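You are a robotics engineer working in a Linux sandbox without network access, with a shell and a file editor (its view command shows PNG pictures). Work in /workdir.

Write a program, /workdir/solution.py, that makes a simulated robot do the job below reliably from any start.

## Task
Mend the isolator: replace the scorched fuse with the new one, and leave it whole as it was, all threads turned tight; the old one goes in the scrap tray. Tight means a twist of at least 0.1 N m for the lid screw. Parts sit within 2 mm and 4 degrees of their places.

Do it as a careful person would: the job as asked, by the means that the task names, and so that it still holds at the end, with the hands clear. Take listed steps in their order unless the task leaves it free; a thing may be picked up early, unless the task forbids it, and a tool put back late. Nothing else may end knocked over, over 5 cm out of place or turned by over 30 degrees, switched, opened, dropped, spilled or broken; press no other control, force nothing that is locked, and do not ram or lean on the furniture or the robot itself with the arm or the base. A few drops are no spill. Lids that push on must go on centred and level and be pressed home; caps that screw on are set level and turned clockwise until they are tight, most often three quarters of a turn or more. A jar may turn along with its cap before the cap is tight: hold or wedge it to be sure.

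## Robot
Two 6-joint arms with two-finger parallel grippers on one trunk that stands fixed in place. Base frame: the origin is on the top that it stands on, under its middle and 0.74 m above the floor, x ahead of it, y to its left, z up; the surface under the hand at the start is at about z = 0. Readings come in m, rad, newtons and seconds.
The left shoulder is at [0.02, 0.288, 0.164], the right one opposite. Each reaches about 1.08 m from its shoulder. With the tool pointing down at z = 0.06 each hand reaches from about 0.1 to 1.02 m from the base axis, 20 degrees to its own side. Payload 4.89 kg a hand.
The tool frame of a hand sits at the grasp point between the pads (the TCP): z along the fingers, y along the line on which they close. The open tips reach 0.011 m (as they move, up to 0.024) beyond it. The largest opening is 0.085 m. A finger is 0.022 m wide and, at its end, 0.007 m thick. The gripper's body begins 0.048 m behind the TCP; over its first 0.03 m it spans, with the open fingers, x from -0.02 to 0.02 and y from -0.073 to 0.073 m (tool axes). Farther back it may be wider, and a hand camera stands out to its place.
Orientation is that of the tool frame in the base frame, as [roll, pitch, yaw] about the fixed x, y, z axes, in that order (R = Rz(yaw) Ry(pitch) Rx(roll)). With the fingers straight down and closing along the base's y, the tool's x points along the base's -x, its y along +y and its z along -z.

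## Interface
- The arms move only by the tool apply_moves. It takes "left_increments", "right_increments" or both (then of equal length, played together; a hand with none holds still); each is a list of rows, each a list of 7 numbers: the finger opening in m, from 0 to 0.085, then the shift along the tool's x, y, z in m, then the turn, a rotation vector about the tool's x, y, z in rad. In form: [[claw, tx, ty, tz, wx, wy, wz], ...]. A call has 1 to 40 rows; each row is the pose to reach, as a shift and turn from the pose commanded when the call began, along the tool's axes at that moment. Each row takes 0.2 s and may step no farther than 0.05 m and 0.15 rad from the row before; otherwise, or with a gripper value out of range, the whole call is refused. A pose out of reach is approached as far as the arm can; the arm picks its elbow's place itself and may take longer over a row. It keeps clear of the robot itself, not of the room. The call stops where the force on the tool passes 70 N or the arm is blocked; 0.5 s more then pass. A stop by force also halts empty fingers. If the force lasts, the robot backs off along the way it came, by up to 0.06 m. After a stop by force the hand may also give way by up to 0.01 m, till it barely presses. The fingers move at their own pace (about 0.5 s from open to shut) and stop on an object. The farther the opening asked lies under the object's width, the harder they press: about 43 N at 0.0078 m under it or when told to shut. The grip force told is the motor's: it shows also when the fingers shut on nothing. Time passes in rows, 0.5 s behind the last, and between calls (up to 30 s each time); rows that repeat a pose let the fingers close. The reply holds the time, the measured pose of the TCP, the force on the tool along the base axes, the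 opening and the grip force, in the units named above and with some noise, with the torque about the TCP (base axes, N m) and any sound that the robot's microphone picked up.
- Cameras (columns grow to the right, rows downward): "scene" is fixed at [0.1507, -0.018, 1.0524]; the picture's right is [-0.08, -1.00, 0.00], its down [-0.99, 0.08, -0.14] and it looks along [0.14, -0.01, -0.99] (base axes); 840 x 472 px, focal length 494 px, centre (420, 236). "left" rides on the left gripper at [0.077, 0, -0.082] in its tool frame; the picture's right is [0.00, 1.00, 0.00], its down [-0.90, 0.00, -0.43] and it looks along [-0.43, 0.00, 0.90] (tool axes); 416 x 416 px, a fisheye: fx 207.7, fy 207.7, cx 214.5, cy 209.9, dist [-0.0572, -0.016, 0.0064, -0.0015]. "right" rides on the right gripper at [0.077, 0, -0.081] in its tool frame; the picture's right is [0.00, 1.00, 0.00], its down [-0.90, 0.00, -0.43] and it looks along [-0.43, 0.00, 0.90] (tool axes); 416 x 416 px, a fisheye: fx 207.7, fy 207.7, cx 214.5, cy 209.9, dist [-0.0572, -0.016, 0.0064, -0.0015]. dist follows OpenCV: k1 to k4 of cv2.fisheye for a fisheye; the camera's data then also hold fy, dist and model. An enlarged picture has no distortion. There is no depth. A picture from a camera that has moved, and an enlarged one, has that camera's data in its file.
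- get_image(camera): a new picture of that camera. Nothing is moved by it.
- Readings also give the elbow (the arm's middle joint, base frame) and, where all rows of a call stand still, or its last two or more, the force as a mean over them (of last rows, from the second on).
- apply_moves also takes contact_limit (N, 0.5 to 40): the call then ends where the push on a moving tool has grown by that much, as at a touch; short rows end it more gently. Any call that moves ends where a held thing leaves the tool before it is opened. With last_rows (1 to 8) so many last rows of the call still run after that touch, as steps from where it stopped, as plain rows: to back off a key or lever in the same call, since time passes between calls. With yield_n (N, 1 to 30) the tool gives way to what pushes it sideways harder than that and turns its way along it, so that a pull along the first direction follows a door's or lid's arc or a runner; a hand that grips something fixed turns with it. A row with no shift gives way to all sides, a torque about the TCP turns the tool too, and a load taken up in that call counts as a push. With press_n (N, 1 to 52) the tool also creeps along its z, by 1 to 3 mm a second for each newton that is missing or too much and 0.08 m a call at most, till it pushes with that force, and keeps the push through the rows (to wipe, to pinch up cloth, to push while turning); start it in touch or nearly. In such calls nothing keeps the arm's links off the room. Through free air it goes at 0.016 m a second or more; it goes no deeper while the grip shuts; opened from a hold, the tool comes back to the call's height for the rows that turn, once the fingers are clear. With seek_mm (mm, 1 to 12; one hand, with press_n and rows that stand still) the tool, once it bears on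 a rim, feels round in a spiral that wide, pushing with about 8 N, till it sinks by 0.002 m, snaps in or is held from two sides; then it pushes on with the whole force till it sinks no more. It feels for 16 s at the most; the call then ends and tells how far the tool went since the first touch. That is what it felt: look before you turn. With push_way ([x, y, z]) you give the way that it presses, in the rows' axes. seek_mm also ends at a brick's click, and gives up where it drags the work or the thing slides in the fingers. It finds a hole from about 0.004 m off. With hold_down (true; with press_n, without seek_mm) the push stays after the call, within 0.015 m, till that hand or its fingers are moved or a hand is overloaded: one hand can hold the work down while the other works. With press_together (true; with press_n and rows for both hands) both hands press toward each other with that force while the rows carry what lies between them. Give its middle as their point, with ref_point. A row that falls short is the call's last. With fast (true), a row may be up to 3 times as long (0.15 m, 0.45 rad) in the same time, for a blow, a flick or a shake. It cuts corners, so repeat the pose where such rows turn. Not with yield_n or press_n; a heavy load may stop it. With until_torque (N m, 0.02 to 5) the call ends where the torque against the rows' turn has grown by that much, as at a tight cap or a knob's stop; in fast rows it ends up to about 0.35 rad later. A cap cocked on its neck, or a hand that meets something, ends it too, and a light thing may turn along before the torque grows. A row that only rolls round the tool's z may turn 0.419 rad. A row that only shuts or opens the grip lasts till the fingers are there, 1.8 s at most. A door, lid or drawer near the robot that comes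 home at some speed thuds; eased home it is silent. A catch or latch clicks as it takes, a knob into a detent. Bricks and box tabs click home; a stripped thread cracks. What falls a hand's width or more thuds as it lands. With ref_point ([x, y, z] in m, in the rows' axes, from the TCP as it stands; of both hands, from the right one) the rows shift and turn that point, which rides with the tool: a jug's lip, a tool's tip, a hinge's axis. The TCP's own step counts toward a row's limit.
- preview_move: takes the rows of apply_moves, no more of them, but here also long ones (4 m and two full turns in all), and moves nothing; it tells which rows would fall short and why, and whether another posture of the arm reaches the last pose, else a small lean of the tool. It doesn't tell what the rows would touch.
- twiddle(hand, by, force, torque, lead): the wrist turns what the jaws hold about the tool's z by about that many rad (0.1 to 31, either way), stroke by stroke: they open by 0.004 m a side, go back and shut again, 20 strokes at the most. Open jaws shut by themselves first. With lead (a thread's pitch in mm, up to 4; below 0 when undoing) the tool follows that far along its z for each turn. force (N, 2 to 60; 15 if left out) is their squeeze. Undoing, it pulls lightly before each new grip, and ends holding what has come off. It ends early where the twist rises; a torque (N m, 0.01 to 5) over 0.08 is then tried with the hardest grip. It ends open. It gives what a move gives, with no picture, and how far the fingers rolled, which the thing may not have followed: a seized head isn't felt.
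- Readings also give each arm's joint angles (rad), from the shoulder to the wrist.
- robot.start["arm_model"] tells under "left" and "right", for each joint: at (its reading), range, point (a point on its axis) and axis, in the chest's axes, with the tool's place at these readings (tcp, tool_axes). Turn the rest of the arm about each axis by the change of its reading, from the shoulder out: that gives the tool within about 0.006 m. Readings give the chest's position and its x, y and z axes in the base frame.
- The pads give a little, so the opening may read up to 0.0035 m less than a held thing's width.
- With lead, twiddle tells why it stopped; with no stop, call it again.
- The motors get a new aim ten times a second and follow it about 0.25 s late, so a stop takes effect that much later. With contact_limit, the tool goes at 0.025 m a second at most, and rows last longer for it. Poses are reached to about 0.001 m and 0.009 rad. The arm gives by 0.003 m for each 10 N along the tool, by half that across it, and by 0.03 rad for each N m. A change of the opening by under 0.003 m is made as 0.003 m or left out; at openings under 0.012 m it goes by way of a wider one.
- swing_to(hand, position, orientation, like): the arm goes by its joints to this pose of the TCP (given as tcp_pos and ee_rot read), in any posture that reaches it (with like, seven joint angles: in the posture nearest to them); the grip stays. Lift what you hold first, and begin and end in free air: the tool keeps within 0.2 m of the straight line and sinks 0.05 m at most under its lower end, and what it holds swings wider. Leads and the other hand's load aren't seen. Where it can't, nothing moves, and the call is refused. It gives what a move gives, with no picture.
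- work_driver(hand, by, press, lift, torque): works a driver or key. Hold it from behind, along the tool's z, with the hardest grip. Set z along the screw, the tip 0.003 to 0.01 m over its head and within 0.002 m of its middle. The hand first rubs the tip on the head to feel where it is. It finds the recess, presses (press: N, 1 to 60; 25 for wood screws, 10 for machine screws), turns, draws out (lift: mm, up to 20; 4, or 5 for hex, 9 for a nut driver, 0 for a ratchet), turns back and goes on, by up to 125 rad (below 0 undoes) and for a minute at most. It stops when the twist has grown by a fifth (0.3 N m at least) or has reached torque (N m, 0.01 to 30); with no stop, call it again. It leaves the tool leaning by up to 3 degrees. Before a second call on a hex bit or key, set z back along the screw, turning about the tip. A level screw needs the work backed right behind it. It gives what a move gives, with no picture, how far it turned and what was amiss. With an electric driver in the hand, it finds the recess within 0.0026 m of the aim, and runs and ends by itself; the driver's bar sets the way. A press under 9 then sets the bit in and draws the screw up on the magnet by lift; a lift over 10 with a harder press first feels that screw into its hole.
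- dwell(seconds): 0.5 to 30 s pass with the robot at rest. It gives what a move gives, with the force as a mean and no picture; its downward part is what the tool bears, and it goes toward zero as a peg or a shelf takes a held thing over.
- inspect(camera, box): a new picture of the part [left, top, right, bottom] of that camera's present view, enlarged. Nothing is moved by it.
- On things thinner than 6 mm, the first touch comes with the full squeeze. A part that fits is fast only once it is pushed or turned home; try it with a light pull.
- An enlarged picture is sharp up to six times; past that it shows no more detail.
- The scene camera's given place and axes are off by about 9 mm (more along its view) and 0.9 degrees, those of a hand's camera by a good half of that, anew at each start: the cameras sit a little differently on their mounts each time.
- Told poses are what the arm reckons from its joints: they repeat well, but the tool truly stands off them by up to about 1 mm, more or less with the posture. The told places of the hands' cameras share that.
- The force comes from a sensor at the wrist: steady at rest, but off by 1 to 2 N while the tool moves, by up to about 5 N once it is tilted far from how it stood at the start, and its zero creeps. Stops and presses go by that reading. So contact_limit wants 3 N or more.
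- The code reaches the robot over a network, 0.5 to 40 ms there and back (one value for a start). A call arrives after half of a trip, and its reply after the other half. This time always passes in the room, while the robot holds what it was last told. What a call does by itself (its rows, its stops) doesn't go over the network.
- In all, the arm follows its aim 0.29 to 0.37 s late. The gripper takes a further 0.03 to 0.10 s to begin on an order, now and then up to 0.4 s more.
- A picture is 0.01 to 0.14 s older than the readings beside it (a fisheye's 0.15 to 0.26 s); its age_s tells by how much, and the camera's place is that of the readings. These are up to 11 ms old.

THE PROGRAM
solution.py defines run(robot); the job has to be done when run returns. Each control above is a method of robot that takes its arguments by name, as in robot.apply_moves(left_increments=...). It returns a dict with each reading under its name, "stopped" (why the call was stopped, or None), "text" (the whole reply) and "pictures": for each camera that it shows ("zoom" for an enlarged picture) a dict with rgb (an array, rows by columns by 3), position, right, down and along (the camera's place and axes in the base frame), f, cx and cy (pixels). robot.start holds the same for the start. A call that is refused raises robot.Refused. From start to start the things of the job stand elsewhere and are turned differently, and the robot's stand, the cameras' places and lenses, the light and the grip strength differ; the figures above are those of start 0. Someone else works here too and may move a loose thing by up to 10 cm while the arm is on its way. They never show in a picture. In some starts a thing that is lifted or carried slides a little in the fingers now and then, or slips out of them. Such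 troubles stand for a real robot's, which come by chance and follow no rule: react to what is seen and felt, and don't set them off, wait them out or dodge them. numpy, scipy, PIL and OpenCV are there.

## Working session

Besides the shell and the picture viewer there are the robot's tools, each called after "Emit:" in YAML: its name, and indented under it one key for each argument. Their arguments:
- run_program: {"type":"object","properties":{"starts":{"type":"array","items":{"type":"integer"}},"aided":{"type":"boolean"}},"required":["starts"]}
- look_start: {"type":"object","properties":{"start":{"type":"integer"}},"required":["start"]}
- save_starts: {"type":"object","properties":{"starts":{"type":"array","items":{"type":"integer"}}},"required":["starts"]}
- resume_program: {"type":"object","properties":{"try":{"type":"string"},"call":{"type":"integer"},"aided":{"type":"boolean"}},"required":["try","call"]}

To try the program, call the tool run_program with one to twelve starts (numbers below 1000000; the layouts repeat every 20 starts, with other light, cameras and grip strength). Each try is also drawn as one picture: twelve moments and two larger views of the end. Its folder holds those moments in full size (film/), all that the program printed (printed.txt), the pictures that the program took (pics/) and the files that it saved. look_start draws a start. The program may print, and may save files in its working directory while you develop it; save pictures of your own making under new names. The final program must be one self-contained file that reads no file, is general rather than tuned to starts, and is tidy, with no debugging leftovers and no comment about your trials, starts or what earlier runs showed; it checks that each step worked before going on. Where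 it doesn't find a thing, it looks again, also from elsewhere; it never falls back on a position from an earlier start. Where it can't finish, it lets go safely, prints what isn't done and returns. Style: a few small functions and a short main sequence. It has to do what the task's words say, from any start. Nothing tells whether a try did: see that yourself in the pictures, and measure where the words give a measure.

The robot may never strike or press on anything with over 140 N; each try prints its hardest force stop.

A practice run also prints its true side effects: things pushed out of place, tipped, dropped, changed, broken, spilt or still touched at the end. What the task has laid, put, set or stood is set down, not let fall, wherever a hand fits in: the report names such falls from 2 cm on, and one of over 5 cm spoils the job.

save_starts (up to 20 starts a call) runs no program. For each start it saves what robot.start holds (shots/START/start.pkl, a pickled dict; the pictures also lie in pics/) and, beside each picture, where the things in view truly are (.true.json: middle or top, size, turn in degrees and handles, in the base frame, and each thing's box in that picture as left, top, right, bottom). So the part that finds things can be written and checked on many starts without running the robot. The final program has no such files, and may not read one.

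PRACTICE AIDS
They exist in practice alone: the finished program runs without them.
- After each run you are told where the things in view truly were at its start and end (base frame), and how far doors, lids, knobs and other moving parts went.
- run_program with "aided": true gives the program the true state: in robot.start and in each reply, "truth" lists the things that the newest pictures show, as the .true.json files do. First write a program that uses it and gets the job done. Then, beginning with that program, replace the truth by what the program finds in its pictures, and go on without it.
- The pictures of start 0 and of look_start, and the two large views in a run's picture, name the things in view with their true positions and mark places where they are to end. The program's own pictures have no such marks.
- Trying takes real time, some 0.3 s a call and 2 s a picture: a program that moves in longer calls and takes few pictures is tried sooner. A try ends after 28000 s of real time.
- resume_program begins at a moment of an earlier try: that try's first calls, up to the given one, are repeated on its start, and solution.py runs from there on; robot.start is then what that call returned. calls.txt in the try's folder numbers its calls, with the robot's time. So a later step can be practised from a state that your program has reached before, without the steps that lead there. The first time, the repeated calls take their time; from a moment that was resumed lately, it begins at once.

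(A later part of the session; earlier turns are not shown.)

```bash
cd /workdir/dev && ls && wc -l src/* && cat src/a_geom.py src/b0_parts.py src/c_vision.py
```

```text
c1.py
c2.py
dry.py
dryall.sh
e1.py
e10.py
e11.py
e12.py
e2.py
e3.py
e4.py
e5.py
e50.py
e51.py
e52.py
e53.py
e54.py
e55.py
e56.py
e57.py
e6.py
e7.py
e8.py
e9.py
ed.py
ends.py
f1.py
f2.py
f3.py
f4.py
g1.py
g2.py
g3.py
g4.py
g5.py
g6.py
g7.py
h1.py
h2.py
h3.py
kin.py
lib0.py
mk.sh
mont.py
p3.py
p4.py
plan.py
plan2.py
pr.sh
src
src_031
src_036
src_039
src_041
src_043
src_045b
src_050
st.py
t1.py
t10.py
t11.py
t12.py
t13.py
t2.py
t3.py
t4.py
t5.py
t6.py
t7.py
t8.py
t9.py
t9b.py
t_common.py
t_drop.py
t_res.py
util.py
v1.py
v2.py
v3.py
v4.py
v5.py
v6.py
w1.py
w2.py
w3.py
w4.py
w5.py
w6.py
w7.py
   58 src/a_geom.py
  132 src/b0_parts.py
  302 src/c_vision.py
  198 src/d_arm.py
  112 src/e_bench.py
  397 src/f_handle.py
  113 src/g_driver.py
  141 src/h_job.py
 1453 total
"""Mend the isolator: swap its scorched fuse for the new one and close it up again."""
from collections import namedtuple
from functools import cached_property

import cv2
import numpy as np
from numpy.linalg import inv, norm
from scipy.optimize import least_squares
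from scipy.spatial import ConvexHull
from scipy.spatial.transform import Rotation

UP = np.array([0., 0., 1.])


class Failed(Exception):
    """A step that could not be done."""


# ---------------------------------------------------------------- poses (4 x 4 matrices)

def at(x=0., y=0., z=0., yaw=0.):
    return spin(0, 0, yaw, (x, y, z))


def spin(wx, wy, wz, shift=(0, 0, 0)):
    pose = np.eye(4)
    pose[:3, :3], pose[:3, 3] = Rotation.from_rotvec([wx, wy, wz]).as_matrix(), shift
    return pose


def down(x, y, z, yaw=0., lean=0.):
    """Fingers down; the camera looks along yaw, and a negative lean lowers it."""
    return at(x, y, z, yaw) @ spin(0, np.pi + lean, 0)


def raised(pose, height):
    return at(z=height) @ pose


def carry(pose, points):
    return np.asarray(points, float) @ pose[:3, :3].T + pose[:3, 3]


def rotvec(pose):
    return Rotation.from_matrix(pose[:3, :3]).as_rotvec()


def heading(pose):
    """Yaw of a level part or of a tool that leans about its closing axis."""
    return np.arctan2(-pose[0, 1], pose[1, 1])


def wrap(angle):
    return (angle + np.pi) % (2 * np.pi) - np.pi


def apart(a, b):
    return norm(a[:2, 3] - b[:2, 3])


# ---------------------------------------------------------------- the things of the job

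def both(half, middle=0.):
    return middle - half, middle + half


def cuboid(x, y, z):
    return np.array([(a, b, c) for a in x for b in y for c in z], float)


def post(radius, z, x=0., y=0.):
    angles = np.arange(24) * np.pi / 12
    return np.array([(x + radius * np.cos(a), y + radius * np.sin(a), c) for a in angles for c in z])


def roller(radius, x):
    return post(radius, x)[:, ::-1] + UP * 0.011


def rounded(half_x, half_y, z, radius):
    ball = np.array([v for v in np.ndindex(3, 3, 3) if v != (1, 1, 1)]) - 1.
    core = cuboid(both(half_x - radius), both(half_y - radius), (z[0] + radius, z[1] - radius))
    points = (core[:, None] + radius * ball / norm(ball, axis=1, keepdims=True)).reshape(-1, 3)
    return points[ConvexHull(points).vertices]


class Part:
    """A thing of the job, with its foot at the origin.

    patches: its shape, as coloured convex bodies, later ones in front
    marks, hues: the colours that it is known by when it stands, and when it has fallen
    topples: other attitudes that it can be in
    grips: poses of the tool; widths: between the fingers, along its x, along its y and from below
    home: its place in the isolator; lead: how deep it goes in; snaps: whether it needs a firm push
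    """

    def __init__(self, name, patches, period=np.pi, marks=None, hues=None, topples=(),
                 grips=(), widths=(), home=None, lead=0., snaps=False):
        self.name, self.patches, self.period = name, patches, period
        self.marks, self.hues = marks or patches, hues or patches
        self.grips, self.widths, self.home, self.lead, self.snaps = grips, widths, home, lead, snaps
        self.corners = np.vstack([points for _, points in patches])
        low, high = self.corners.min(axis=0), self.corners.max(axis=0)
        self.middle, self.half = (low + high) / 2, (high - low) / 2
        self.attitudes = [np.eye(4)] + [self.resting(turn) for turn in topples]
        border = np.array([v for v in np.ndindex(5, 5) if {0, 4} & set(v)]) / 2 - 1
        heights = self.marks[0][1][:, 2]
        self.rise = np.ptp(heights) / 2
        self.ring = np.c_[border * (self.half[:2] + 0.006), np.full(len(border), heights.min() + self.rise)]
        self.spots, random = [], np.random.default_rng(0)
        for colour, points in self.marks:
            a, b = points[random.integers(len(points), size=(2, 24))]
            inside = a + (b - a) * random.random((24, 1))
            self.spots.append((colour, 0.85 * inside + 0.15 * points.mean(axis=0)))

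    def resting(self, turn):
        """The turned part on the mat, with its middle over the origin."""
        return at(*-carry(turn, self.middle)[:2], -carry(turn, self.corners)[:, 2].min()) @ turn

    def turned_like(self, pose, other):
        """Of the poses that look the same as this one, the one that is turned least from the other."""
        twins = [pose @ at(yaw=yaw) for yaw in np.arange(0, 6, self.period)]
        return min(twins, key=lambda twin: norm(rotvec(inv(other) @ twin)))

    def width(self, grip):
        return self.widths[2 if grip[2, 2] > 0.35 else np.abs(grip[:2, 1]).argmax()]

    def opening(self, grip):
        return min(self.width(grip) + (0.028 if self is DRIVER else 0.014), 0.085)

    def bounds(self, margin=0.):
        return cuboid(*(both(half + margin, middle) for half, middle in zip(self.half, self.middle)))


def pinches(x, z, yaw=0., leans=(0,)):
    """Grips from both sides, with the lowest corner of the fingertips at that height."""
    return [down(x, 0, z + 0.011 * abs(np.sin(lean)), yaw + turn, lean) @ at(z=-0.024)
            for turn in (0, np.pi) for lean in leans]


def fuse(name, patches, body, hues):
    marks = [('other', roller(0.011, (-0.029, -0.005))), ('other', roller(0.011, (0.005, 0.029))), *body]
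    leans = 0, 0.3, -0.3, 0.55, -0.55, 0.8
    grips = pinches(0, 0.0025, 0, leans) + pinches(0, -0.002, np.pi / 2, leans)
    return Part(name, patches, marks=marks, hues=hues, grips=grips,
                widths=(0.057, 0.022), home=at(-0.03, 0, 0.0165), lead=0.012, snaps=True)


SLANTS = 0.8, -0.8, 1.05, -1.05, 1.45
LID = Part('lid', [('dark', cuboid(both(0.1), both(0.055), (0.006, 0.01))),
                   ('pale', cuboid(both(0.0427, -0.02), both(0.0112, 0.034), [0.01])),
                   ('yellow', cuboid(both(0.0502, -0.02), both(0.0112, -0.036), [0.01]))], 2 * np.pi,
           grips=pinches(-0.01, 0.011), widths=(0, 0.012), home=at(z=0.046), lead=0.014)
PLUG = Part('plug', [('orange', rounded(0.017, 0.024, (0.0273, 0.0317), 0.001)),
                     ('orange', rounded(0.0111, 0.018, (0, 0.03), 0.0038)),
                     ('orange', rounded(0.008, 0.0197, (0.03, 0.054), 0.003))],
            topples=[spin(np.pi / 2, 0, 0), spin(0, np.pi / 2, 0)],
            grips=pinches(0, 0.034, np.pi / 2, (0, *SLANTS)) + pinches(0, 0.034, 0, SLANTS),
            widths=(0.016, 0.039), home=at(0.048, 0, 0.03), lead=0.025, snaps=True)
GUARD = Part('guard', [('yellow', cuboid(both(0.0435), both(half, side * middle), z))
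                       for side in (1, -1) for half, middle, z in
                       ((0.009, 0.0287, (0, 0.0045)), (0.001, 0.0208, (0, 0.014)), (0.011, 0.0108, (0.0115, 0.014)))],
             marks=[('yellow', cuboid(both(0.0435), both(0.0377), (0, 0.0045)))],
             topples=[spin(0, 1.2, 0), spin(0, np.pi, 0)],
             grips=pinches(0, 0.0015) + pinches(0, 0.003, 0, (0.5, -0.5, 0.8))
             + [at(yaw=end) @ spin(0, np.pi, 0) @ down(0.02, 0, -0.003, 0, 1.05) @ at(z=-0.0145) for end in (0, np.pi)],
             widths=(0.087, 0.044, 0.075), home=at(-0.03, 0, 0.03), lead=0.012)
NEW_FUSE = fuse('new fuse', [('other', roller(0.0108, (0.005, 0.0286))), ('green', roller(0.0106, both(0.005))),
                             ('pale', roller(0.0108, (-0.0286, -0.005)))],
                [('pale', roller(0.0105, (-0.014, -0.005))), ('pale', roller(0.0105, (0.005, 0.014)))],
                [('white', roller(0.0105, (-0.014, -0.005))), ('white', roller(0.0105, (0.005, 0.014))),
                 ('lime', roller(0.0105, both(0.005))), ('other', roller(0.0105, both(0.0286)))])
OLD_FUSE = fuse('scorched fuse', [('other', roller(0.0108, both(0.0286)))], [('other', roller(0.0105, both(0.006)))],
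                [('brown', roller(0.0105, (-0.0286, -0.005))), ('brown', roller(0.0105, (0.005, 0.0286))),
                 ('black', roller(0.0105, both(0.005)))])
BOX = Part('isolator', [('other', cuboid(both(0.122), both(0.0624), (0, 0.006))),
                        ('other', cuboid(both(0.0995), both(0.0546), (0.006, 0.052)))], 2 * np.pi,
           marks=[('other', cuboid(both(0.0995), both(0.0546), (0, 0.052))),
                  ('dark', cuboid(both(0.012, 0.048), both(0.02), [0.035])),
                  ('orange', cuboid(both(0.007, -0.046), both(0.005, -0.067), [0.033])),
                  ('red', cuboid(both(0.006, 0.048), both(0.005, -0.067), [0.033]))])
TRAY = Part('scrap tray', [('red', rounded(0.0655, 0.0505, (0, 0.022), 0.003))])
BLOCK = Part('tool block', [('orange', cuboid(both(0.0525), both(0.035), (0, 0.07)))])
DRIVER = Part('screwdriver', [('blue', rounded(0.021, 0.021, (0.113, 0.22), 0.006))],
              grips=[down(0, 0, 0.186, quarter * np.pi / 2, -lean) @ at(z=-0.008)
                     for quarter in range(4) for lean in (0.26, 0.45, 0.6, 0.75)],
              widths=(0.042, 0.042), home=at(z=0.006))
DOCK = Part('screwdriver in its block', BLOCK.patches + [('blue', carry(DRIVER.home, DRIVER.patches[0][1]))])
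SCREW_X, LID_TOP = 0.088, 0.056
BIT = [('black', post(0.0032, (0.014, 0.06))), ('black', np.vstack([post(0.0025, (0.005, 0.015)), [0, 0, 0]]))]


# ---------------------------------------------------------------- seeing

# For each colour, the mix of red, green and blue that falls where a patch of it ends.
CONTRAST = {'orange': (1, -1, 0), 'red': (1, -1, 0), 'yellow': (0.5, 0.5, -1), 'blue': (-0.5, -0.5, 1),
            'pale': (1, 0, 0), 'dark': (0.5, -1, 0), 'other': (1, -1.5, 0.5), 'black': (-0.2, -0.2, -0.6),
            'green': (-1, 1.5, -0.5)}
GRID = np.stack(np.meshgrid(np.arange(-0.05, 0.8, 0.005), np.arange(-0.75, 0.6, 0.005), 0., indexing='ij'), -1)[:, :, 0]


def ramp(value, low, high):
    return np.clip((value - low) / (high - low), 0, 1)


def sample(image, pixels, outside=0.):
    flat = pixels.reshape(-1, 2).astype(np.float32)
    flat = np.pad(flat, ((0, 1024 - len(flat) % 1024), (0, 0))).reshape(-1, 1024, 2)
    values = cv2.remap(image, flat, None, cv2.INTER_LINEAR, borderValue=outside)
    return values.ravel()[:pixels.size // 2].reshape(pixels.shape[:-1])


def camera_pose(data):
    return np.vstack([np.c_[data['right'], data['down'], data['along'], data['position']], [0, 0, 0, 1]])


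def project(lens, points):
    """Pixels of points given in the camera's frame."""
    x, y, z = np.moveaxis(points, -1, 0)
    scale = 1 / np.maximum(z, 0.01)
    if lens.get('model') == 'fisheye':
        radius = np.hypot(x, y) + 1e-9
        angle = np.arctan2(radius, z)
        scale = angle * np.polyval([*lens['dist'][::-1], 1], angle ** 2) / radius
    return np.stack([lens['f'] * x * scale + lens['cx'], lens.get('fy', lens['f']) * y * scale + lens['cy']], -1)


class Picture:
    """A hand camera's picture, placed by the hand's pose and the camera's measured mounting error."""

    def __init__(self, data, hand_pose, gap, mount):
        self.data = data
        self.rgb = cv2.GaussianBlur(data['rgb'].astype(np.float32), (0, 0), 0.7)
        self.told = camera_pose(data)
        self.to_camera = inv(self.told @ mount)
        self.clear = np.zeros(self.rgb.shape[:2], np.float32)
        self.clear[3:-3, 3:-3] = 1
        for sign in (1, -1):
            finger = cuboid(both(0.012), both(0.005, sign * (gap / 2 + 0.005)), (-0.03, 0.026 - 1.8 * gap ** 2))
            knuckle = cuboid(both(0.016), both(0.0165, sign * (gap / 2 + 0.0185)), (-0.06, -0.012))
            self.cover(carry(hand_pose, finger))
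            self.cover(carry(hand_pose, knuckle))
        self.cover(carry(hand_pose, cuboid((-0.1, 0.02), both(0.075), (-0.065, -0.035))))

    def cover(self, points):
        cv2.fillConvexPoly(self.clear, cv2.convexHull(self.project(points).astype(np.int32)), 0)

    def project(self, points):
        return project(self.data, carry(self.to_camera, points))

    @cached_property
    def colours(self):
        """How much each pixel is of each colour, from 0 to 1."""
        red, green, blue = np.moveaxis(np.log(self.rgb + 8), -1, 0)
        warm, cool, light = red - green, blue - green, np.log(self.rgb.max(axis=2) + 8)
        mat = ramp(-warm, 0.17, 0.3) * ramp(-cool, -0.1, 0.03)
        on_mat = mat > 0.5
        light -= np.median(light[on_mat]) if on_mat.mean() > 0.05 else np.log(135)
        tint = red - blue - (np.median((red - blue)[on_mat]) if on_mat.mean() > 0.05 else -0.3)
        grey = ramp(-np.hypot(warm, cool), -0.3, -0.15)
        return {'green': mat, 'other': 1 - mat,
                'orange': ramp(warm, 0.17, 0.3) * ramp(-cool, 0.08, 0.2),
                'red': ramp(warm, 0.45, 0.7) * ramp(cool, -0.35, -0.2),
                'yellow': ramp(-cool, 0.25, 0.45) * ramp(-np.abs(warm - 0.07), -0.28, -0.16),
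                'blue': ramp(cool, 0.12, 0.3) * ramp(-warm, 0, 0.15),
                'pale': grey * ramp(light, -0.05, 0.2),
                'dark': grey * ramp(-light, -0.25, -0.05) * ramp(light, -1.2, -0.9),
                'black': ramp(-light, 0.5, 0.8),
                'white': grey * ramp(light, 0.2, 0.55),
                'lime': ramp(-warm, 0.3, 0.5) * ramp(-cool, 0.3, 0.42),
                'brown': ramp(-np.abs(tint - 0.57), -0.27, -0.15) * ramp(-light, -0.4, -0.2) * (1 - mat)}

    def likeness(self, colour, points, unseen=0.4):
        image = self.colours[colour] * self.clear + unseen * (1 - self.clear)
        return sample(image.astype(np.float32), self.project(points), unseen)

    def flattened(self, pose, half):
        """The brightness over a square that lies round the origin of a pose."""
        steps = np.arange(-half, half, 0.0001)
        return sample(self.rgb[..., 0], self.project(carry(pose, np.stack(np.meshgrid(steps, steps, 0.), -1)[:, :, 0])))

    def pixels_per_metre(self, point):
        return self.data['f'] / norm(carry(self.to_camera, point))


def placed(poses, points):
    return points @ poses[:, :3, :3].transpose(0, 2, 1) + poses[:, None, :3, 3]


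def search(picture, part, poses):
    """Score many poses of a part at once: its colours have to be where it is, and to end round its outline."""
    score = np.ones(len(poses))
    for colour, points in part.spots:
        score *= 0.1 + 0.9 * picture.likeness(colour, placed(poses, points)).mean(axis=1)
    ring = placed(poses, part.ring)
    far = ((ring - ring.mean(axis=1, keepdims=True)) * (ring - picture.told[:3, 3]))[..., :2].sum(axis=2) > 0
    ring[..., 2] += np.where(far, part.rise, -part.rise)
    return score ** (1 / len(part.spots)) * (1 - picture.likeness(part.marks[0][0], ring).mean(axis=1))


def lattice(centre, span, step, yaws, heights=(0,)):
    """Level poses round a centre pose."""
    offsets = np.arange(-round(span / step), round(span / step) + 1) * step
    places = np.stack(np.meshgrid(offsets, offsets, heights), -1).reshape(-1, 3) + centre[:3, 3]
    return spread(places, [at(yaw=yaw) @ centre for yaw in yaws])


def spread(places, turns):
    poses = np.tile(np.array(turns), (len(places), 1, 1))
    poses[:, :3, 3] = np.repeat(places, len(turns), axis=0)
    return poses


def best_of(pictures, part, poses):
    """The pose that suits the pictures best, and its best score in any one of them."""
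    chunks = np.array_split(poses, len(poses) // 20000 + 1)
    scores = np.array([np.concatenate([search(picture, part, chunk) for chunk in chunks]) for picture in pictures])
    best = (scores.mean(axis=0) + scores.max(axis=0)).argmax()
    return poses[best], scores[:, best].max()


def detect(pictures, part, height):
    """The likeliest level pose of a part anywhere on the mat, and its score."""
    colour, points = part.marks[-1]
    key, circle, found = points.mean(axis=0), post(1, [0])[::2], []
    for picture in pictures:
        places = GRID.reshape(-1, 3) + UP * (height + key[2])
        places = places[picture.likeness(colour, places[:, None] + 0.002 * circle, 0).mean(axis=1) > 0.4]
        surround = places[:, None] + (norm(part.half[:2]) + 0.03) * circle
        places = places[picture.likeness('green', surround).mean(axis=1) > 0.3]
        if len(places):
            poses = spread(places, [at(yaw=yaw) for yaw in np.arange(0, part.period, np.pi / 24)]) @ at(*-key)
            poses = lattice(best_of([picture], part, poses)[0], 0.02, 0.005, np.radians(np.arange(-16, 17, 4)))
            found.append(lattice(best_of([picture], part, poses)[0], 0.006, 0.002, np.radians(np.arange(-4, 5, 2))))
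    return best_of(pictures, part, np.concatenate(found)) if found else (None, 0.)


def outlines(picture, patches, pose):
    """For each convex patch: its colour, and the visible points of its outline with their normals in the picture."""
    hulls = [picture.project(carry(pose, points)).astype(np.float32) for _, points in patches]
    for index, (colour, points) in enumerate(patches):
        order = cv2.convexHull(hulls[index], returnPoints=False).ravel()
        corners = hulls[index][np.r_[order, order[0]]]
        length = np.r_[0, np.cumsum(norm(np.diff(corners, axis=0), axis=1))]
        marks = np.linspace(0, length[-1], int(np.clip(length[-1] / 5, 16, 120)), endpoint=False) + 0.5
        rim = np.stack([np.interp(marks, length, axis) for axis in points[np.r_[order, order[0]]].T], 1)
        along = np.diff(corners, axis=0)[np.minimum(np.searchsorted(length, marks) - 1, len(order) - 1)]
        normals = along[:, ::-1] * [1, -1] / (norm(along, axis=1, keepdims=True) + 1e-9)
        free = picture.clear.copy()
        for other, (tint, _) in enumerate(patches):
            if other > index or (other < index and tint == colour):
                cv2.fillConvexPoly(free, cv2.convexHull(hulls[other].round().astype(np.int32)), 0)
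        seen = sample(free, picture.project(carry(pose, rim)) + 2 * normals) > 0.99
        if colour in CONTRAST:
            yield colour, rim[seen], normals[seen]


def edges(picture, patches, pose, reach):
    """Outline points, normals, and where along each normal the picture has the edge (nan: nowhere within reach)."""
    steps = np.arange(-round(2 * reach) - 2, round(2 * reach) + 3) / 2
    found = [(np.zeros((0, 3)), np.zeros((0, 2)), np.zeros(0))]
    for colour, rim, normals in outlines(picture, patches, pose):
        if not len(rim):
            continue
        pixels = picture.project(carry(pose, rim))
        across = pixels[:, None] + steps[:, None] * normals[:, None]
        profile = sample(picture.rgb @ np.float32(CONTRAST[colour]), across, np.nan)
        fall = np.nan_to_num(profile[:, :-2] - profile[:, 2:])
        peaks = (fall[:, 1:-1] >= fall[:, :-2]) & (fall[:, 1:-1] > fall[:, 2:])
        best = np.argmax(peaks * fall[:, 1:-1] * np.exp(-0.7 * (steps[2:-2] / reach) ** 2), axis=1)
        before, peak, after = (fall[np.arange(len(best)), best + k] for k in range(3))
        offset = steps[2:-2][best] + 0.25 * (before - after) / np.minimum(before - 2 * peak + after, -1e-6)
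        offset[(peak < 2.5) | ~peaks[np.arange(len(best)), best]] = np.nan
        found.append((rim, normals, (pixels * normals).sum(1) + offset))
    return [np.concatenate(column) for column in zip(*found)]


def misfit(picture, pose, rim, normals, goal):
    return np.nan_to_num((picture.project(carry(pose, rim)) * normals).sum(1) - goal, nan=99.)


def sharpest(picture, part, poses):
    """Of poses round the middle one, the index of that whose colours and outline suit the picture best."""
    middle, falls = poses[len(poses) // 2], [np.zeros((len(poses), 1))]
    step = max(1., 0.0012 * picture.pixels_per_metre(carry(middle, part.middle)))
    for colour, rim, normals in outlines(picture, part.patches, middle):
        image = cv2.GaussianBlur(picture.rgb @ np.float32(CONTRAST[colour]), (0, 0), step / 2)
        pixels = picture.project(placed(poses, rim))
        falls.append(sample(image, pixels - step * normals, np.nan) - sample(image, pixels + step * normals, np.nan))
    crisp = np.tanh(np.nan_to_num(np.hstack(falls)).clip(0) / 20).mean(axis=1)
    return (search(picture, part, poses) * (0.1 + crisp)).argmax()


def agreement(picture, patches, pose):
    """The share of the outline that lies on edges, in the direction where it is least."""
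    within = max(1.2, 0.0006 * picture.pixels_per_metre(carry(pose, patches[0][1].mean(axis=0))))
    rim, normals, goal = edges(picture, patches, pose, 2 * within)
    good = normals[np.abs(misfit(picture, pose, rim, normals, goal)) < within]
    return np.linalg.eigvals(inv(normals.T @ normals + np.eye(2)) @ good.T @ good).real.min()


def fit(picture, patches, place, slack, reach=0.003):
    """The pose, made by place() of some numbers near zero, that lays the outline on the picture's edges.

    Each number is drawn toward zero as by one pixel's misfit where it is as large as its slack."""
    numbers = np.zeros(len(slack))
    scale = picture.pixels_per_metre(carry(place(numbers), patches[0][1].mean(axis=0)))
    for share in (1, 0.7, 0.4, 0.25):
        width = max(reach * share * scale, 2.5)
        matches = edges(picture, patches, place(numbers), width)

        def errors(values):
            error = misfit(picture, place(values * slack), *matches)[np.isfinite(matches[2])]
            return np.r_[error, values]
        numbers = least_squares(errors, numbers / slack, loss='cauchy', f_scale=width / 4, max_nfev=20).x * slack
    return place(numbers)


def locate(picture, part, guess, span, heights=(0,), tilt=1e-5):
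    """The pose of a resting part near a guess."""
    poses = lattice(guess, span, 0.002, np.arange(-8, 9) * min(0.002 / part.half.max(), 0.03), heights)
    near = poses[sharpest(picture, part, poses)] @ at(*part.middle)
    slack = np.array([0.005, 0.005, 0.005 if len(heights) > 1 else 1e-6, tilt, tilt, 0.1])
    return fit(picture, part.patches, lambda n: near @ spin(*n[3:], n[:3]) @ at(*-part.middle), slack)


def overlap(pictures, patches, poses, size=128):
    """Score poses, up to 1, by how well the patches cover their colours and how little of these lies round them."""
    colours = sorted({colour for colour, _ in patches})
    votes, area = np.zeros((len(colours), len(poses))), np.full((len(colours), len(poses)), 10.)
    for picture in pictures:
        for row, colour in enumerate(colours):
            match, clear = (cv2.resize(np.float32(image), (size, size), interpolation=cv2.INTER_AREA).ravel()
                            for image in (picture.colours[colour] * picture.clear, picture.clear))
            shapes = [(picture.project(placed(poses, points)) + 0.5) * size / len(picture.rgb) - 0.5
                      for tint, points in patches if tint == colour]
            shapes = [np.int32(16 * shape - 8 * np.sign(shape - shape.mean(axis=1, keepdims=True))) for shape in shapes]
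            for index, group in enumerate(zip(*shapes)):
                mask = np.zeros((size, size), np.float32)
                for shape in group:
                    cv2.fillConvexPoly(mask, cv2.convexHull(shape), 1, shift=4)
                inside, halo = mask.ravel(), (cv2.dilate(mask, np.ones((7, 7))) - mask).ravel()
                votes[row, index] += inside @ match - (halo @ match) * (colour != 'other')
                area[row, index] += inside @ (0.7 * clear + 0.3)
    return np.prod(0.02 + (votes / area).clip(0), axis=0) ** (1 / len(colours))


def locate_fallen(pictures, part, last, span):
    """The pose, in any attitude, of a part that came down within the span of a pose, and its score."""
    random, found, centre = np.random.default_rng(0), [], carry(last, part.middle)[:2]
    corners = np.vstack([part.corners, [0, 0, 0]]) - part.middle

    def poses(numbers, attitude):
        result = np.tile(np.eye(4), (len(numbers), 1, 1))
        result[:, :3, :3] = Rotation.from_euler('xyz', numbers[:, 3:]).as_matrix() @ attitude[:3, :3]
        result[:, :3, 3] = np.c_[numbers[:, :2], numbers[:, 2] - placed(result, corners)[..., 2].min(axis=1)]
        return result @ at(*-part.middle)
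    for attitude in part.attitudes:
        numbers = random.normal(size=(3000, 6)) * random.choice([0.15, 0.4, 1], (3000, 1))
        numbers = numbers * [span, span, 0, 0.1, 0.1, 2] + [*centre, 0, 0, 0, heading(last)]
        numbers[:, 2] = random.uniform(-0.02, 0.06, 3000)
        for step in np.geomspace(0.008, 0.0004, 24):
            numbers[:, :3] = numbers[:, :3].clip([*centre - 2 * span, 0], [*centre + 2 * span, 0.07])
            scores = overlap(pictures, part.hues, poses(numbers, attitude)) - numbers[:, 2]
            scores -= 0.03 * norm(numbers[:, 3:5], axis=1) + 0.03 * norm(numbers[:, :2] - centre, axis=1) / span
            order = np.argsort(-scores)[:24]
            best = poses(numbers[order], attitude)[0], scores[order[0]]
            changes = random.normal(size=(288, 6)) * step * np.r_[1, 1, 2, [1.5 / part.half.max()] * 3]
            changes *= random.random((288, 6)) < 0.6
            numbers = np.vstack([numbers[order], numbers[order].repeat(12, axis=0) + changes])
        found.append(best)
    return max(found, key=lambda result: result[1])


def calibrate(views, part, pose):
    """The camera's mounting error, from pictures of one resting part taken from all sides."""
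    level, matches = [*pose[:2, 3], heading(pose)], []
    guesses = lattice(pose, 0.03, 0.003, np.radians([-4, -2, 0, 2, 4]), (-0.012, 0, 0.012))
    for picture in views:
        near = locate(picture, part, best_of([picture], part, guesses)[0], 0.008, np.arange(-2, 3) * 0.006)
        matches.append(edges(picture, part.patches, near, 2.5))

    def errors(n):
        for picture in views:
            picture.to_camera = inv(picture.told @ spin(*n[3:6], n[6:9]))
        place = at(n[0], n[1], pose[2, 3], n[2])
        found = [misfit(picture, place, *match)[np.isfinite(match[2])] for picture, match in zip(views, matches)]
        return np.r_[np.concatenate(found), n[3:6] / 0.02, n[6:9] / 0.01]
    result = least_squares(errors, [*level, 0, 0, 0, 0, 0, 0], x_scale='jac', loss='soft_l1')
    result = least_squares(errors, result.x, x_scale='jac', loss='cauchy', f_scale=0.6)
    n = result.x
    return spin(*n[3:6], n[6:9]), at(n[0], n[1], pose[2, 3], n[2]), np.median(np.abs(result.fun))
```

```bash
cd /workdir/dev && cat src/d_arm.py src/e_bench.py
```

```text
# ---------------------------------------------------------------- arms

WRIST = (0, 0, -0.242)
Shape = namedtuple('Shape', 'swing roll balls leeway')


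def arm_shape(side, pose):
    """Swing angle, wrist roll, link spheres and the joints' leeway (a length) at a tool pose; None if out of reach."""
    base, z = np.array([0.06, -0.42 * side, 0.164]), pose[:3, 2]
    wrist = carry(pose, WRIST)
    dx, dy, _ = wrist - base
    if np.hypot(dx, dy) < 0.14:
        return None
    swing = np.arctan2(dy, dx) - side * np.arcsin(0.134 / np.hypot(dx, dy))
    out = np.array([np.cos(swing), np.sin(swing), 0])
    inward = side * np.cross(UP, out)
    link = -side * np.cross(inward, z)
    link /= max(norm(link), 1e-6)
    knuckle = wrist - 0.1 * link
    fore = knuckle - 0.127 * inward
    reach, rise = (fore - base) @ out, (fore - base)[2]
    span = np.hypot(reach, rise)
    if not 0.14 < span < 0.8:
        return None
    pitch = np.arctan2(rise, reach) + np.arccos((0.425 ** 2 + span ** 2 - 0.392 ** 2) / (0.85 * span))
    elbow = base + 0.425 * (np.cos(pitch) * out + np.sin(pitch) * UP)
    upper_arm, forearm = np.linspace(base, elbow, 7) + 0.145 * inward, np.linspace(elbow, fore, 7)
    centres = np.vstack([base, upper_arm, forearm, knuckle, wrist])
    roll = np.arctan2(pose[:3, 0] @ np.cross(z, link), -pose[:3, 0] @ link)
    leeway = min(0.2 * (3.05 - abs(roll)), np.hypot(dx, dy) - 0.16, span - 0.16, 0.8 - span)
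    return Shape(swing, roll, np.c_[centres, np.full(len(centres), 0.065)], leeway)


GRIPPER = np.array([[0, 0.035, -0.06, 0.033], [0, -0.035, -0.06, 0.033], [0, 0, -0.11, 0.047],
                    [0, 0, -0.175, 0.05], [0.08, 0, -0.095, 0.032]])
POST = (at(-0.025, 0, 0.5), np.array([0.095, 0.04, 0.5]))


def box_distance(points, pose, half):
    outside = np.abs(carry(inv(pose), points)) - half
    return norm(np.maximum(outside, 0), axis=1) + np.minimum(outside.max(axis=1), 0)


class Hand:
    """One arm with its gripper and camera."""

    def __init__(self, robot, name):
        self.robot, self.name = robot, name
        self.side = 1 if name == 'right' else -1
        self.claw = 0.085
        self.mount = np.eye(4)
        self.load, self.hold, self.bias, self.heard = None, np.eye(4), np.eye(4), ''
        self.read(robot.start)
        self.lens = robot.start['pictures'][name]
        self.camera = inv(self.pose) @ camera_pose(self.lens)

    def read(self, reply):
        self.pose = np.eye(4)
        self.pose[:3, :3] = Rotation.from_euler('xyz', reply[self.name + '_ee_rot']).as_matrix()
        self.pose[:3, 3] = reply[self.name + '_tcp_pos']
        self.force = np.array(reply[self.name + '_ft_force']) #DEV
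        self.moment = np.array(reply[self.name + '_moment']) #DEV
        self.twist = reply[self.name + '_moment'][2]
        self.gap = reply[self.name + '_finger_gap']
        self.stopped = reply['stopped']
        self.heard += ' '.join(line for line in reply['text'].splitlines() if 'heard' in line)

    @property
    def held(self):
        """The pose of the load."""
        return self.pose @ self.hold

    @property
    def slipped(self):
        return self.load and self.gap < self.load.width(inv(self.hold)) - 0.006

    def extras(self):
        """Spheres for the fingers and the load, in the tool's frame."""
        balls = [[0, sign * (self.gap / 2 + 0.005), z, 0.013] for sign in (1, -1) for z in (0.011, -0.015)]
        if self.load:
            points = np.vstack([self.load.ring, self.load.bounds(), [0, 0, 0]])
            balls += list(np.c_[carry(self.hold, points), np.zeros(len(points))])
        return np.array(balls)

    def rows(self, poses):
        steps = [inv(self.pose) @ pose for pose in poses]
        return {self.name + '_increments': [[self.claw, *map(float, s[:3, 3]), *map(float, rotvec(s))] for s in steps]}

    def play(self, poses, **options):
        """Run through the poses, one row each; False if the call was stopped."""
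        while poses:
            poses = [pose for pair in zip([self.pose] + poses, poses) for pose in line(*pair, 0.047)]
            self.read(self.robot.apply_moves(**self.rows(poses[:20]), **options))
            poses = poses[20:]
            if self.slipped or 'left the tool' in str(self.stopped):
                raise Failed('something slipped out of the fingers')
            if self.stopped:
                return False
        return True

    def slide(self, goal, step=0.04, rest=0, **options):
        return self.play(line(self.pose, goal, step) + [goal] * rest, **options)

    def touch(self, goal, force, step=0.002):
        """Go slowly toward the goal; True if something is met on the way."""
        return not self.slide(goal, step, rest=1, contact_limit=force)

    def dwell(self, seconds):
        self.read(self.robot.dwell(seconds=seconds))

    def jaws(self, opening):
        self.claw = opening
        self.play([self.pose] * 3)

    def press(self, force, goal=None, rows=6, **options):
        """Push the load straight down with that force; gives the height that it has then."""
        way = [float(v) for v in -self.pose[2, :3]]
        self.play([self.pose if goal is None else goal] * rows, press_n=force, push_way=way, **options)
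        return self.held[2, 3]

    def settle(self, goal, point=(0, 0, 0), within=0.0003):
        """Go to the goal and correct until a point that rides with the tool is in place."""
        for _ in range(4):
            self.slide(goal, rest=1)
            if norm(carry(goal, point) - carry(self.pose, point)) < within:
                break

    def wide(self):
        return Picture(self.robot.get_image(camera=self.name)['pictures'][self.name], self.pose, self.gap, self.mount)

    def zoom(self, points):
        """An enlarged picture that takes in the points."""
        pixels = project(self.lens, carry(inv(self.pose @ self.camera @ self.mount), points))
        half, centre = np.clip(np.ptp(pixels, axis=0).max() / 2, 33, 120), len(self.lens['rgb']) / 2
        middle = np.clip((pixels.min(axis=0) + pixels.max(axis=0)) / 2, half, 2 * centre - 1 - half)
        while norm(np.abs(middle - centre) + half) > 1.08 * centre:
            middle += 0.05 * (centre - middle)
        reply = self.robot.inspect(camera=self.name, box=[int(v) for v in (*(middle - half), *(middle + half))])
        return Picture(reply['pictures']['zoom'], self.pose, self.gap, self.mount)

    def load_picture(self):
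        """A picture of the load, and the tool's pose as the camera has it at this short range."""
        picture = self.zoom(carry(self.held, self.load.bounds(0.008)))
        LOG[-1].update(kind='gauge', part=self.load.name, guess=self.pose @ self.bias @ self.hold) #DEV
        return picture, self.pose @ self.bias

    def note_look(self):
        """Note how the load looks right after it was gripped, while its hold is known."""
        part, (picture, tool) = self.load, self.load_picture()
        seen = fit(picture, part.patches, lambda n: tool @ at(*n) @ self.hold, np.full(3, 0.001))
        print('   bias', part.name, (inv(self.pose) @ seen @ inv(self.hold))[:3, 3] * 1e3, round(agreement(picture, part.patches, seen), 2)) #DEV
        if agreement(picture, part.patches, seen) > 0.55:
            self.bias = inv(self.pose) @ seen @ inv(self.hold)

    def gauge(self):
        """Look whether the load has slid or swivelled between the pads, and if so, measure how it sits now."""
        part, (picture, tool) = self.load, self.load_picture()
        pads, kept = tool @ at(z=0.008), tool @ self.hold

        def slid(pose, x, z, turn):
            return pads @ spin(0, turn, 0, (x, 0, z)) @ inv(pads) @ pose

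        def fitted(start, slack):
            return fit(picture, part.patches, lambda n: slid(start, *n), np.array(slack))
        steps = (np.array(list(np.ndindex(13, 13, 13))) - 6) * [0.0015, 0.002, 0.03]
        grid = np.array([slid(kept, *step) for step in steps])
        sunk = [fitted(raised(kept, -drop), (0.0001, 0.002, 0.002)) for drop in (0, 0.004, 0.008, 0.012)]
        poses = [kept, *sunk, fitted(grid[sharpest(picture, part, grid)], (0.001, 0.001, 0.01))]
        scores = np.array([agreement(picture, part.patches, pose) for pose in poses]) - [0, 0.1, 0.12, 0.12, 0.15, 0.35]
        p = poses[scores.argmax()]; print('   gauge', part.name, scores.round(2), np.r_[(inv(tool) @ p - self.hold)[[0, 2], 3] * 1e3, np.degrees(rotvec(inv(kept) @ p)[:2].sum())].round(1)) #DEV
        self.hold = inv(tool) @ poses[scores.argmax()]


def line(start, goal, step=0.04):
    shift, turn = goal[:3, 3] - start[:3, 3], rotvec(inv(start) @ goal)
    count = int(max(norm(shift) / step, norm(turn) / 0.13)) + 1
    return [at(*shift * k) @ start @ spin(*turn * k) for k in np.arange(1, count + 1) / count]


def sweep(side, start, goal, bulge):
    """Rows that take the wrist to the goal, straight (bulge None) or round the arm's base, without winding it up."""
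    base = np.array([0.06, -0.42 * side])
    ends = [complex(*(carry(pose, WRIST)[:2] - base)) for pose in (start, goal)]
    yaw = sum(arm_shape(side, goal)[:2]) - sum(arm_shape(side, start)[:2])
    yaw += wrap(heading(goal) - heading(start) - yaw)
    rest = rotvec(inv(at(yaw=yaw) @ start) @ goal)
    count = int(max((1.3 * abs(ends[1] - ends[0]) + 2 * (bulge or 0)) / 0.045, (abs(yaw) + norm(rest)) / 0.125)) + 1
    poses = []
    for k in np.arange(1, count + 1) / count:
        point = ends[0] + (ends[1] - ends[0]) * k
        if bulge is not None:
            point = ends[0] * (ends[1] / ends[0]) ** k
            point *= 1 + bulge * np.sin(np.pi * k) / abs(point)
        pose = at(z=(goal[2, 3] - start[2, 3]) * k, yaw=yaw * k) @ start @ spin(*rest * k)
        poses.append(at(*(base + [point.real, point.imag] - carry(pose, WRIST)[:2])) @ pose)
    return poses


# ---------------------------------------------------------------- the bench and the ways across it

Way = namedtuple('Way', 'cost room rows')
HIGH = 0.37
LEAFLET_LEAN = (0.4, 0, 0)
REST = {'right': down(0.37, -0.3, HIGH), 'left': down(0.38, 0.47, HIGH)}


def distance_map(taken):
    return 0.005 * cv2.distanceTransform(np.uint8(1 - taken), cv2.DIST_L2, 5)


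def on_map(image, points, outside=0.):
    return sample(image, (points[..., 1::-1] - GRID[0, 0, 1::-1]) / 0.005, outside)


class Bench:
    """The two hands and what is known of the things before them."""

    def __init__(self, robot):
        self.right, self.left = Hand(robot, 'right'), Hand(robot, 'left')
        self.where, self.fitted, self.fallen = {}, {PLUG, LID, GUARD, OLD_FUSE}, None
        self.free = self.from_tall = np.ones(GRID.shape[:2], np.float32)

    def survey(self, shift=0.):
        """Look over the whole mat; notes its free part and where the tall leaflet stands."""
        pictures = []
        for y in sorted((-0.45, -0.15, 0.15), reverse=bool(self.right.pose[1, 3] > -0.15)):
            self.travel(self.right, down(0.37, y + shift, HIGH))
            pictures.append(self.right.wide())
        taken = np.uint8(np.max([picture.likeness('green', GRID, 0) for picture in pictures], axis=0) < 0.5)
        small, large = (cv2.getStructuringElement(cv2.MORPH_ELLIPSE, (size, size)) for size in (33, 49))
        tall = cv2.dilate(cv2.erode(taken, small), large) * taken * (GRID[..., 0] > 0.37)
        self.free, self.from_tall = distance_map(taken), distance_map(tall)
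        return pictures

    def clearance(self, hand, pose, ignore=(), moving=False):
        """The least distance of an arm from all else; on the move, its fingers and load count too."""
        shape = arm_shape(hand.side, pose)
        if shape is None:
            return -1.
        tool = carry_balls(pose, np.vstack([GRIPPER, hand.extras()]))
        balls = np.vstack([tool if moving else tool[:len(GRIPPER)], shape.balls])
        centres, radii = balls[:, :3], balls[:, 3]
        from_leaflet = on_map(self.from_tall, centres - np.outer(centres[:, 2], LEAFLET_LEAN), 1.)
        gaps = [centres[:, 2], box_distance(centres, *POST), np.maximum(from_leaflet, centres[:, 2] - 0.27)]
        gaps += [box_distance(centres, place @ at(*part.middle), part.half)
                 for part, place in self.where.items() if part not in ignore and part is not hand.load]
        other = self.left if hand is self.right else self.right
        other_arm = np.vstack([carry_balls(other.pose, GRIPPER), arm_shape(other.side, other.pose).balls])
        from_itself = min(between(tool, shape.balls[:5]) - 0.025, shape.leeway)
        return min((np.min(gaps, axis=0) - radii).min(), between(balls, other_arm), from_itself)

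    def best_way(self, hand, start, goal):
        """The shortest way that leaves room."""
        best = Way(np.inf, -1, [])
        for rows in sorted(ways(hand.side, start, goal), key=len):
            if len(rows) < best.cost:
                rooms = np.array([self.clearance(hand, pose, moving=True) for pose in rows])
                way = Way(len(rows) + (np.maximum(0.025 - rooms, 0) ** 2).sum() / 0.004 ** 2, rooms.min(), rows)
                best = min(best, way, key=lambda way: way.cost)
        return best

    def travel(self, hand, goal):
        """Go to the goal; where no direct way is free, by way of the hand's resting place."""
        way = self.best_way(hand, hand.pose, goal)
        for like in (hand.pose, goal, REST[hand.name]):
            if way.room < 0:
                via = at(*(REST[hand.name] - like)[:3, 3]) @ like
                there, on = self.best_way(hand, hand.pose, via), self.best_way(hand, via, goal)
                detour = Way(there.cost + on.cost, min(there.room, on.room), there.rows + on.rows)
                way = min(way, detour, key=lambda way: way.cost)
        if way.room < 0.005: print('!! tight', round(way.room, 3), goal[:3, 3]) #DEV
        if way.room < -0.02 or not hand.play(way.rows + [goal]):
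            raise Failed('the way is blocked')
        if norm(hand.pose[:3, 3] - goal[:3, 3]) > 0.003:
            print('!! short', (hand.pose - goal)[:3, 3] * 1e3) #DEV
            hand.touch(goal, 10)
        if norm(hand.pose[:3, 3] - goal[:3, 3]) > 0.005:
            raise Failed('the arm does not get there')

    def ranked(self, hand, options, ignore=()):
        """Of options (cost, the tool poses it needs, value), the values of those with room for the arm, best first."""
        rooms = np.array([min(self.clearance(hand, pose, ignore) for pose in poses) for _, poses, _ in options])
        costs = [cost for cost, _, _ in options] + 5. * (rooms < 0) - 40 * np.minimum(rooms, 0.03)
        order = np.argsort(costs, kind='stable')
        if len(order) and rooms[order[0]] < 0.01: print('!! choose', rooms[order[0]].round(3), options[order[0]][1][0][:3, 3]) #DEV
        if not np.any(rooms > -0.008):
            raise Failed('there is no room for the arm')
        return [options[k][2] for k in order if rooms[k] > -0.008]

    def choose(self, hand, options, ignore=()):
        return self.ranked(hand, options, ignore)[0]


def ways(side, start, goal):
    """Lists of rows to the goal: up to some level, across and down."""
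    for level in (0, 0.12, 0.17, 0.23, 0.3, HIGH, 0.45):
        over = [raised(pose, max(0, level - pose[2, 3])) for pose in (start, goal)]
        if all(arm_shape(side, pose) for pose in over) and not 0 < level <= min(start[2, 3], goal[2, 3]):
            for bulge in (None, 0, 0.06, 0.15):
                yield line(start, over[0]) + sweep(side, *over, bulge) + line(over[1], goal)


def carry_balls(pose, balls):
    return np.c_[carry(pose, balls[:, :3]), balls[:, 3]]


def between(balls, others):
    return (norm(balls[:, None, :3] - others[:, :3], axis=2) - balls[:, 3:] - others[:, 3]).min()
```

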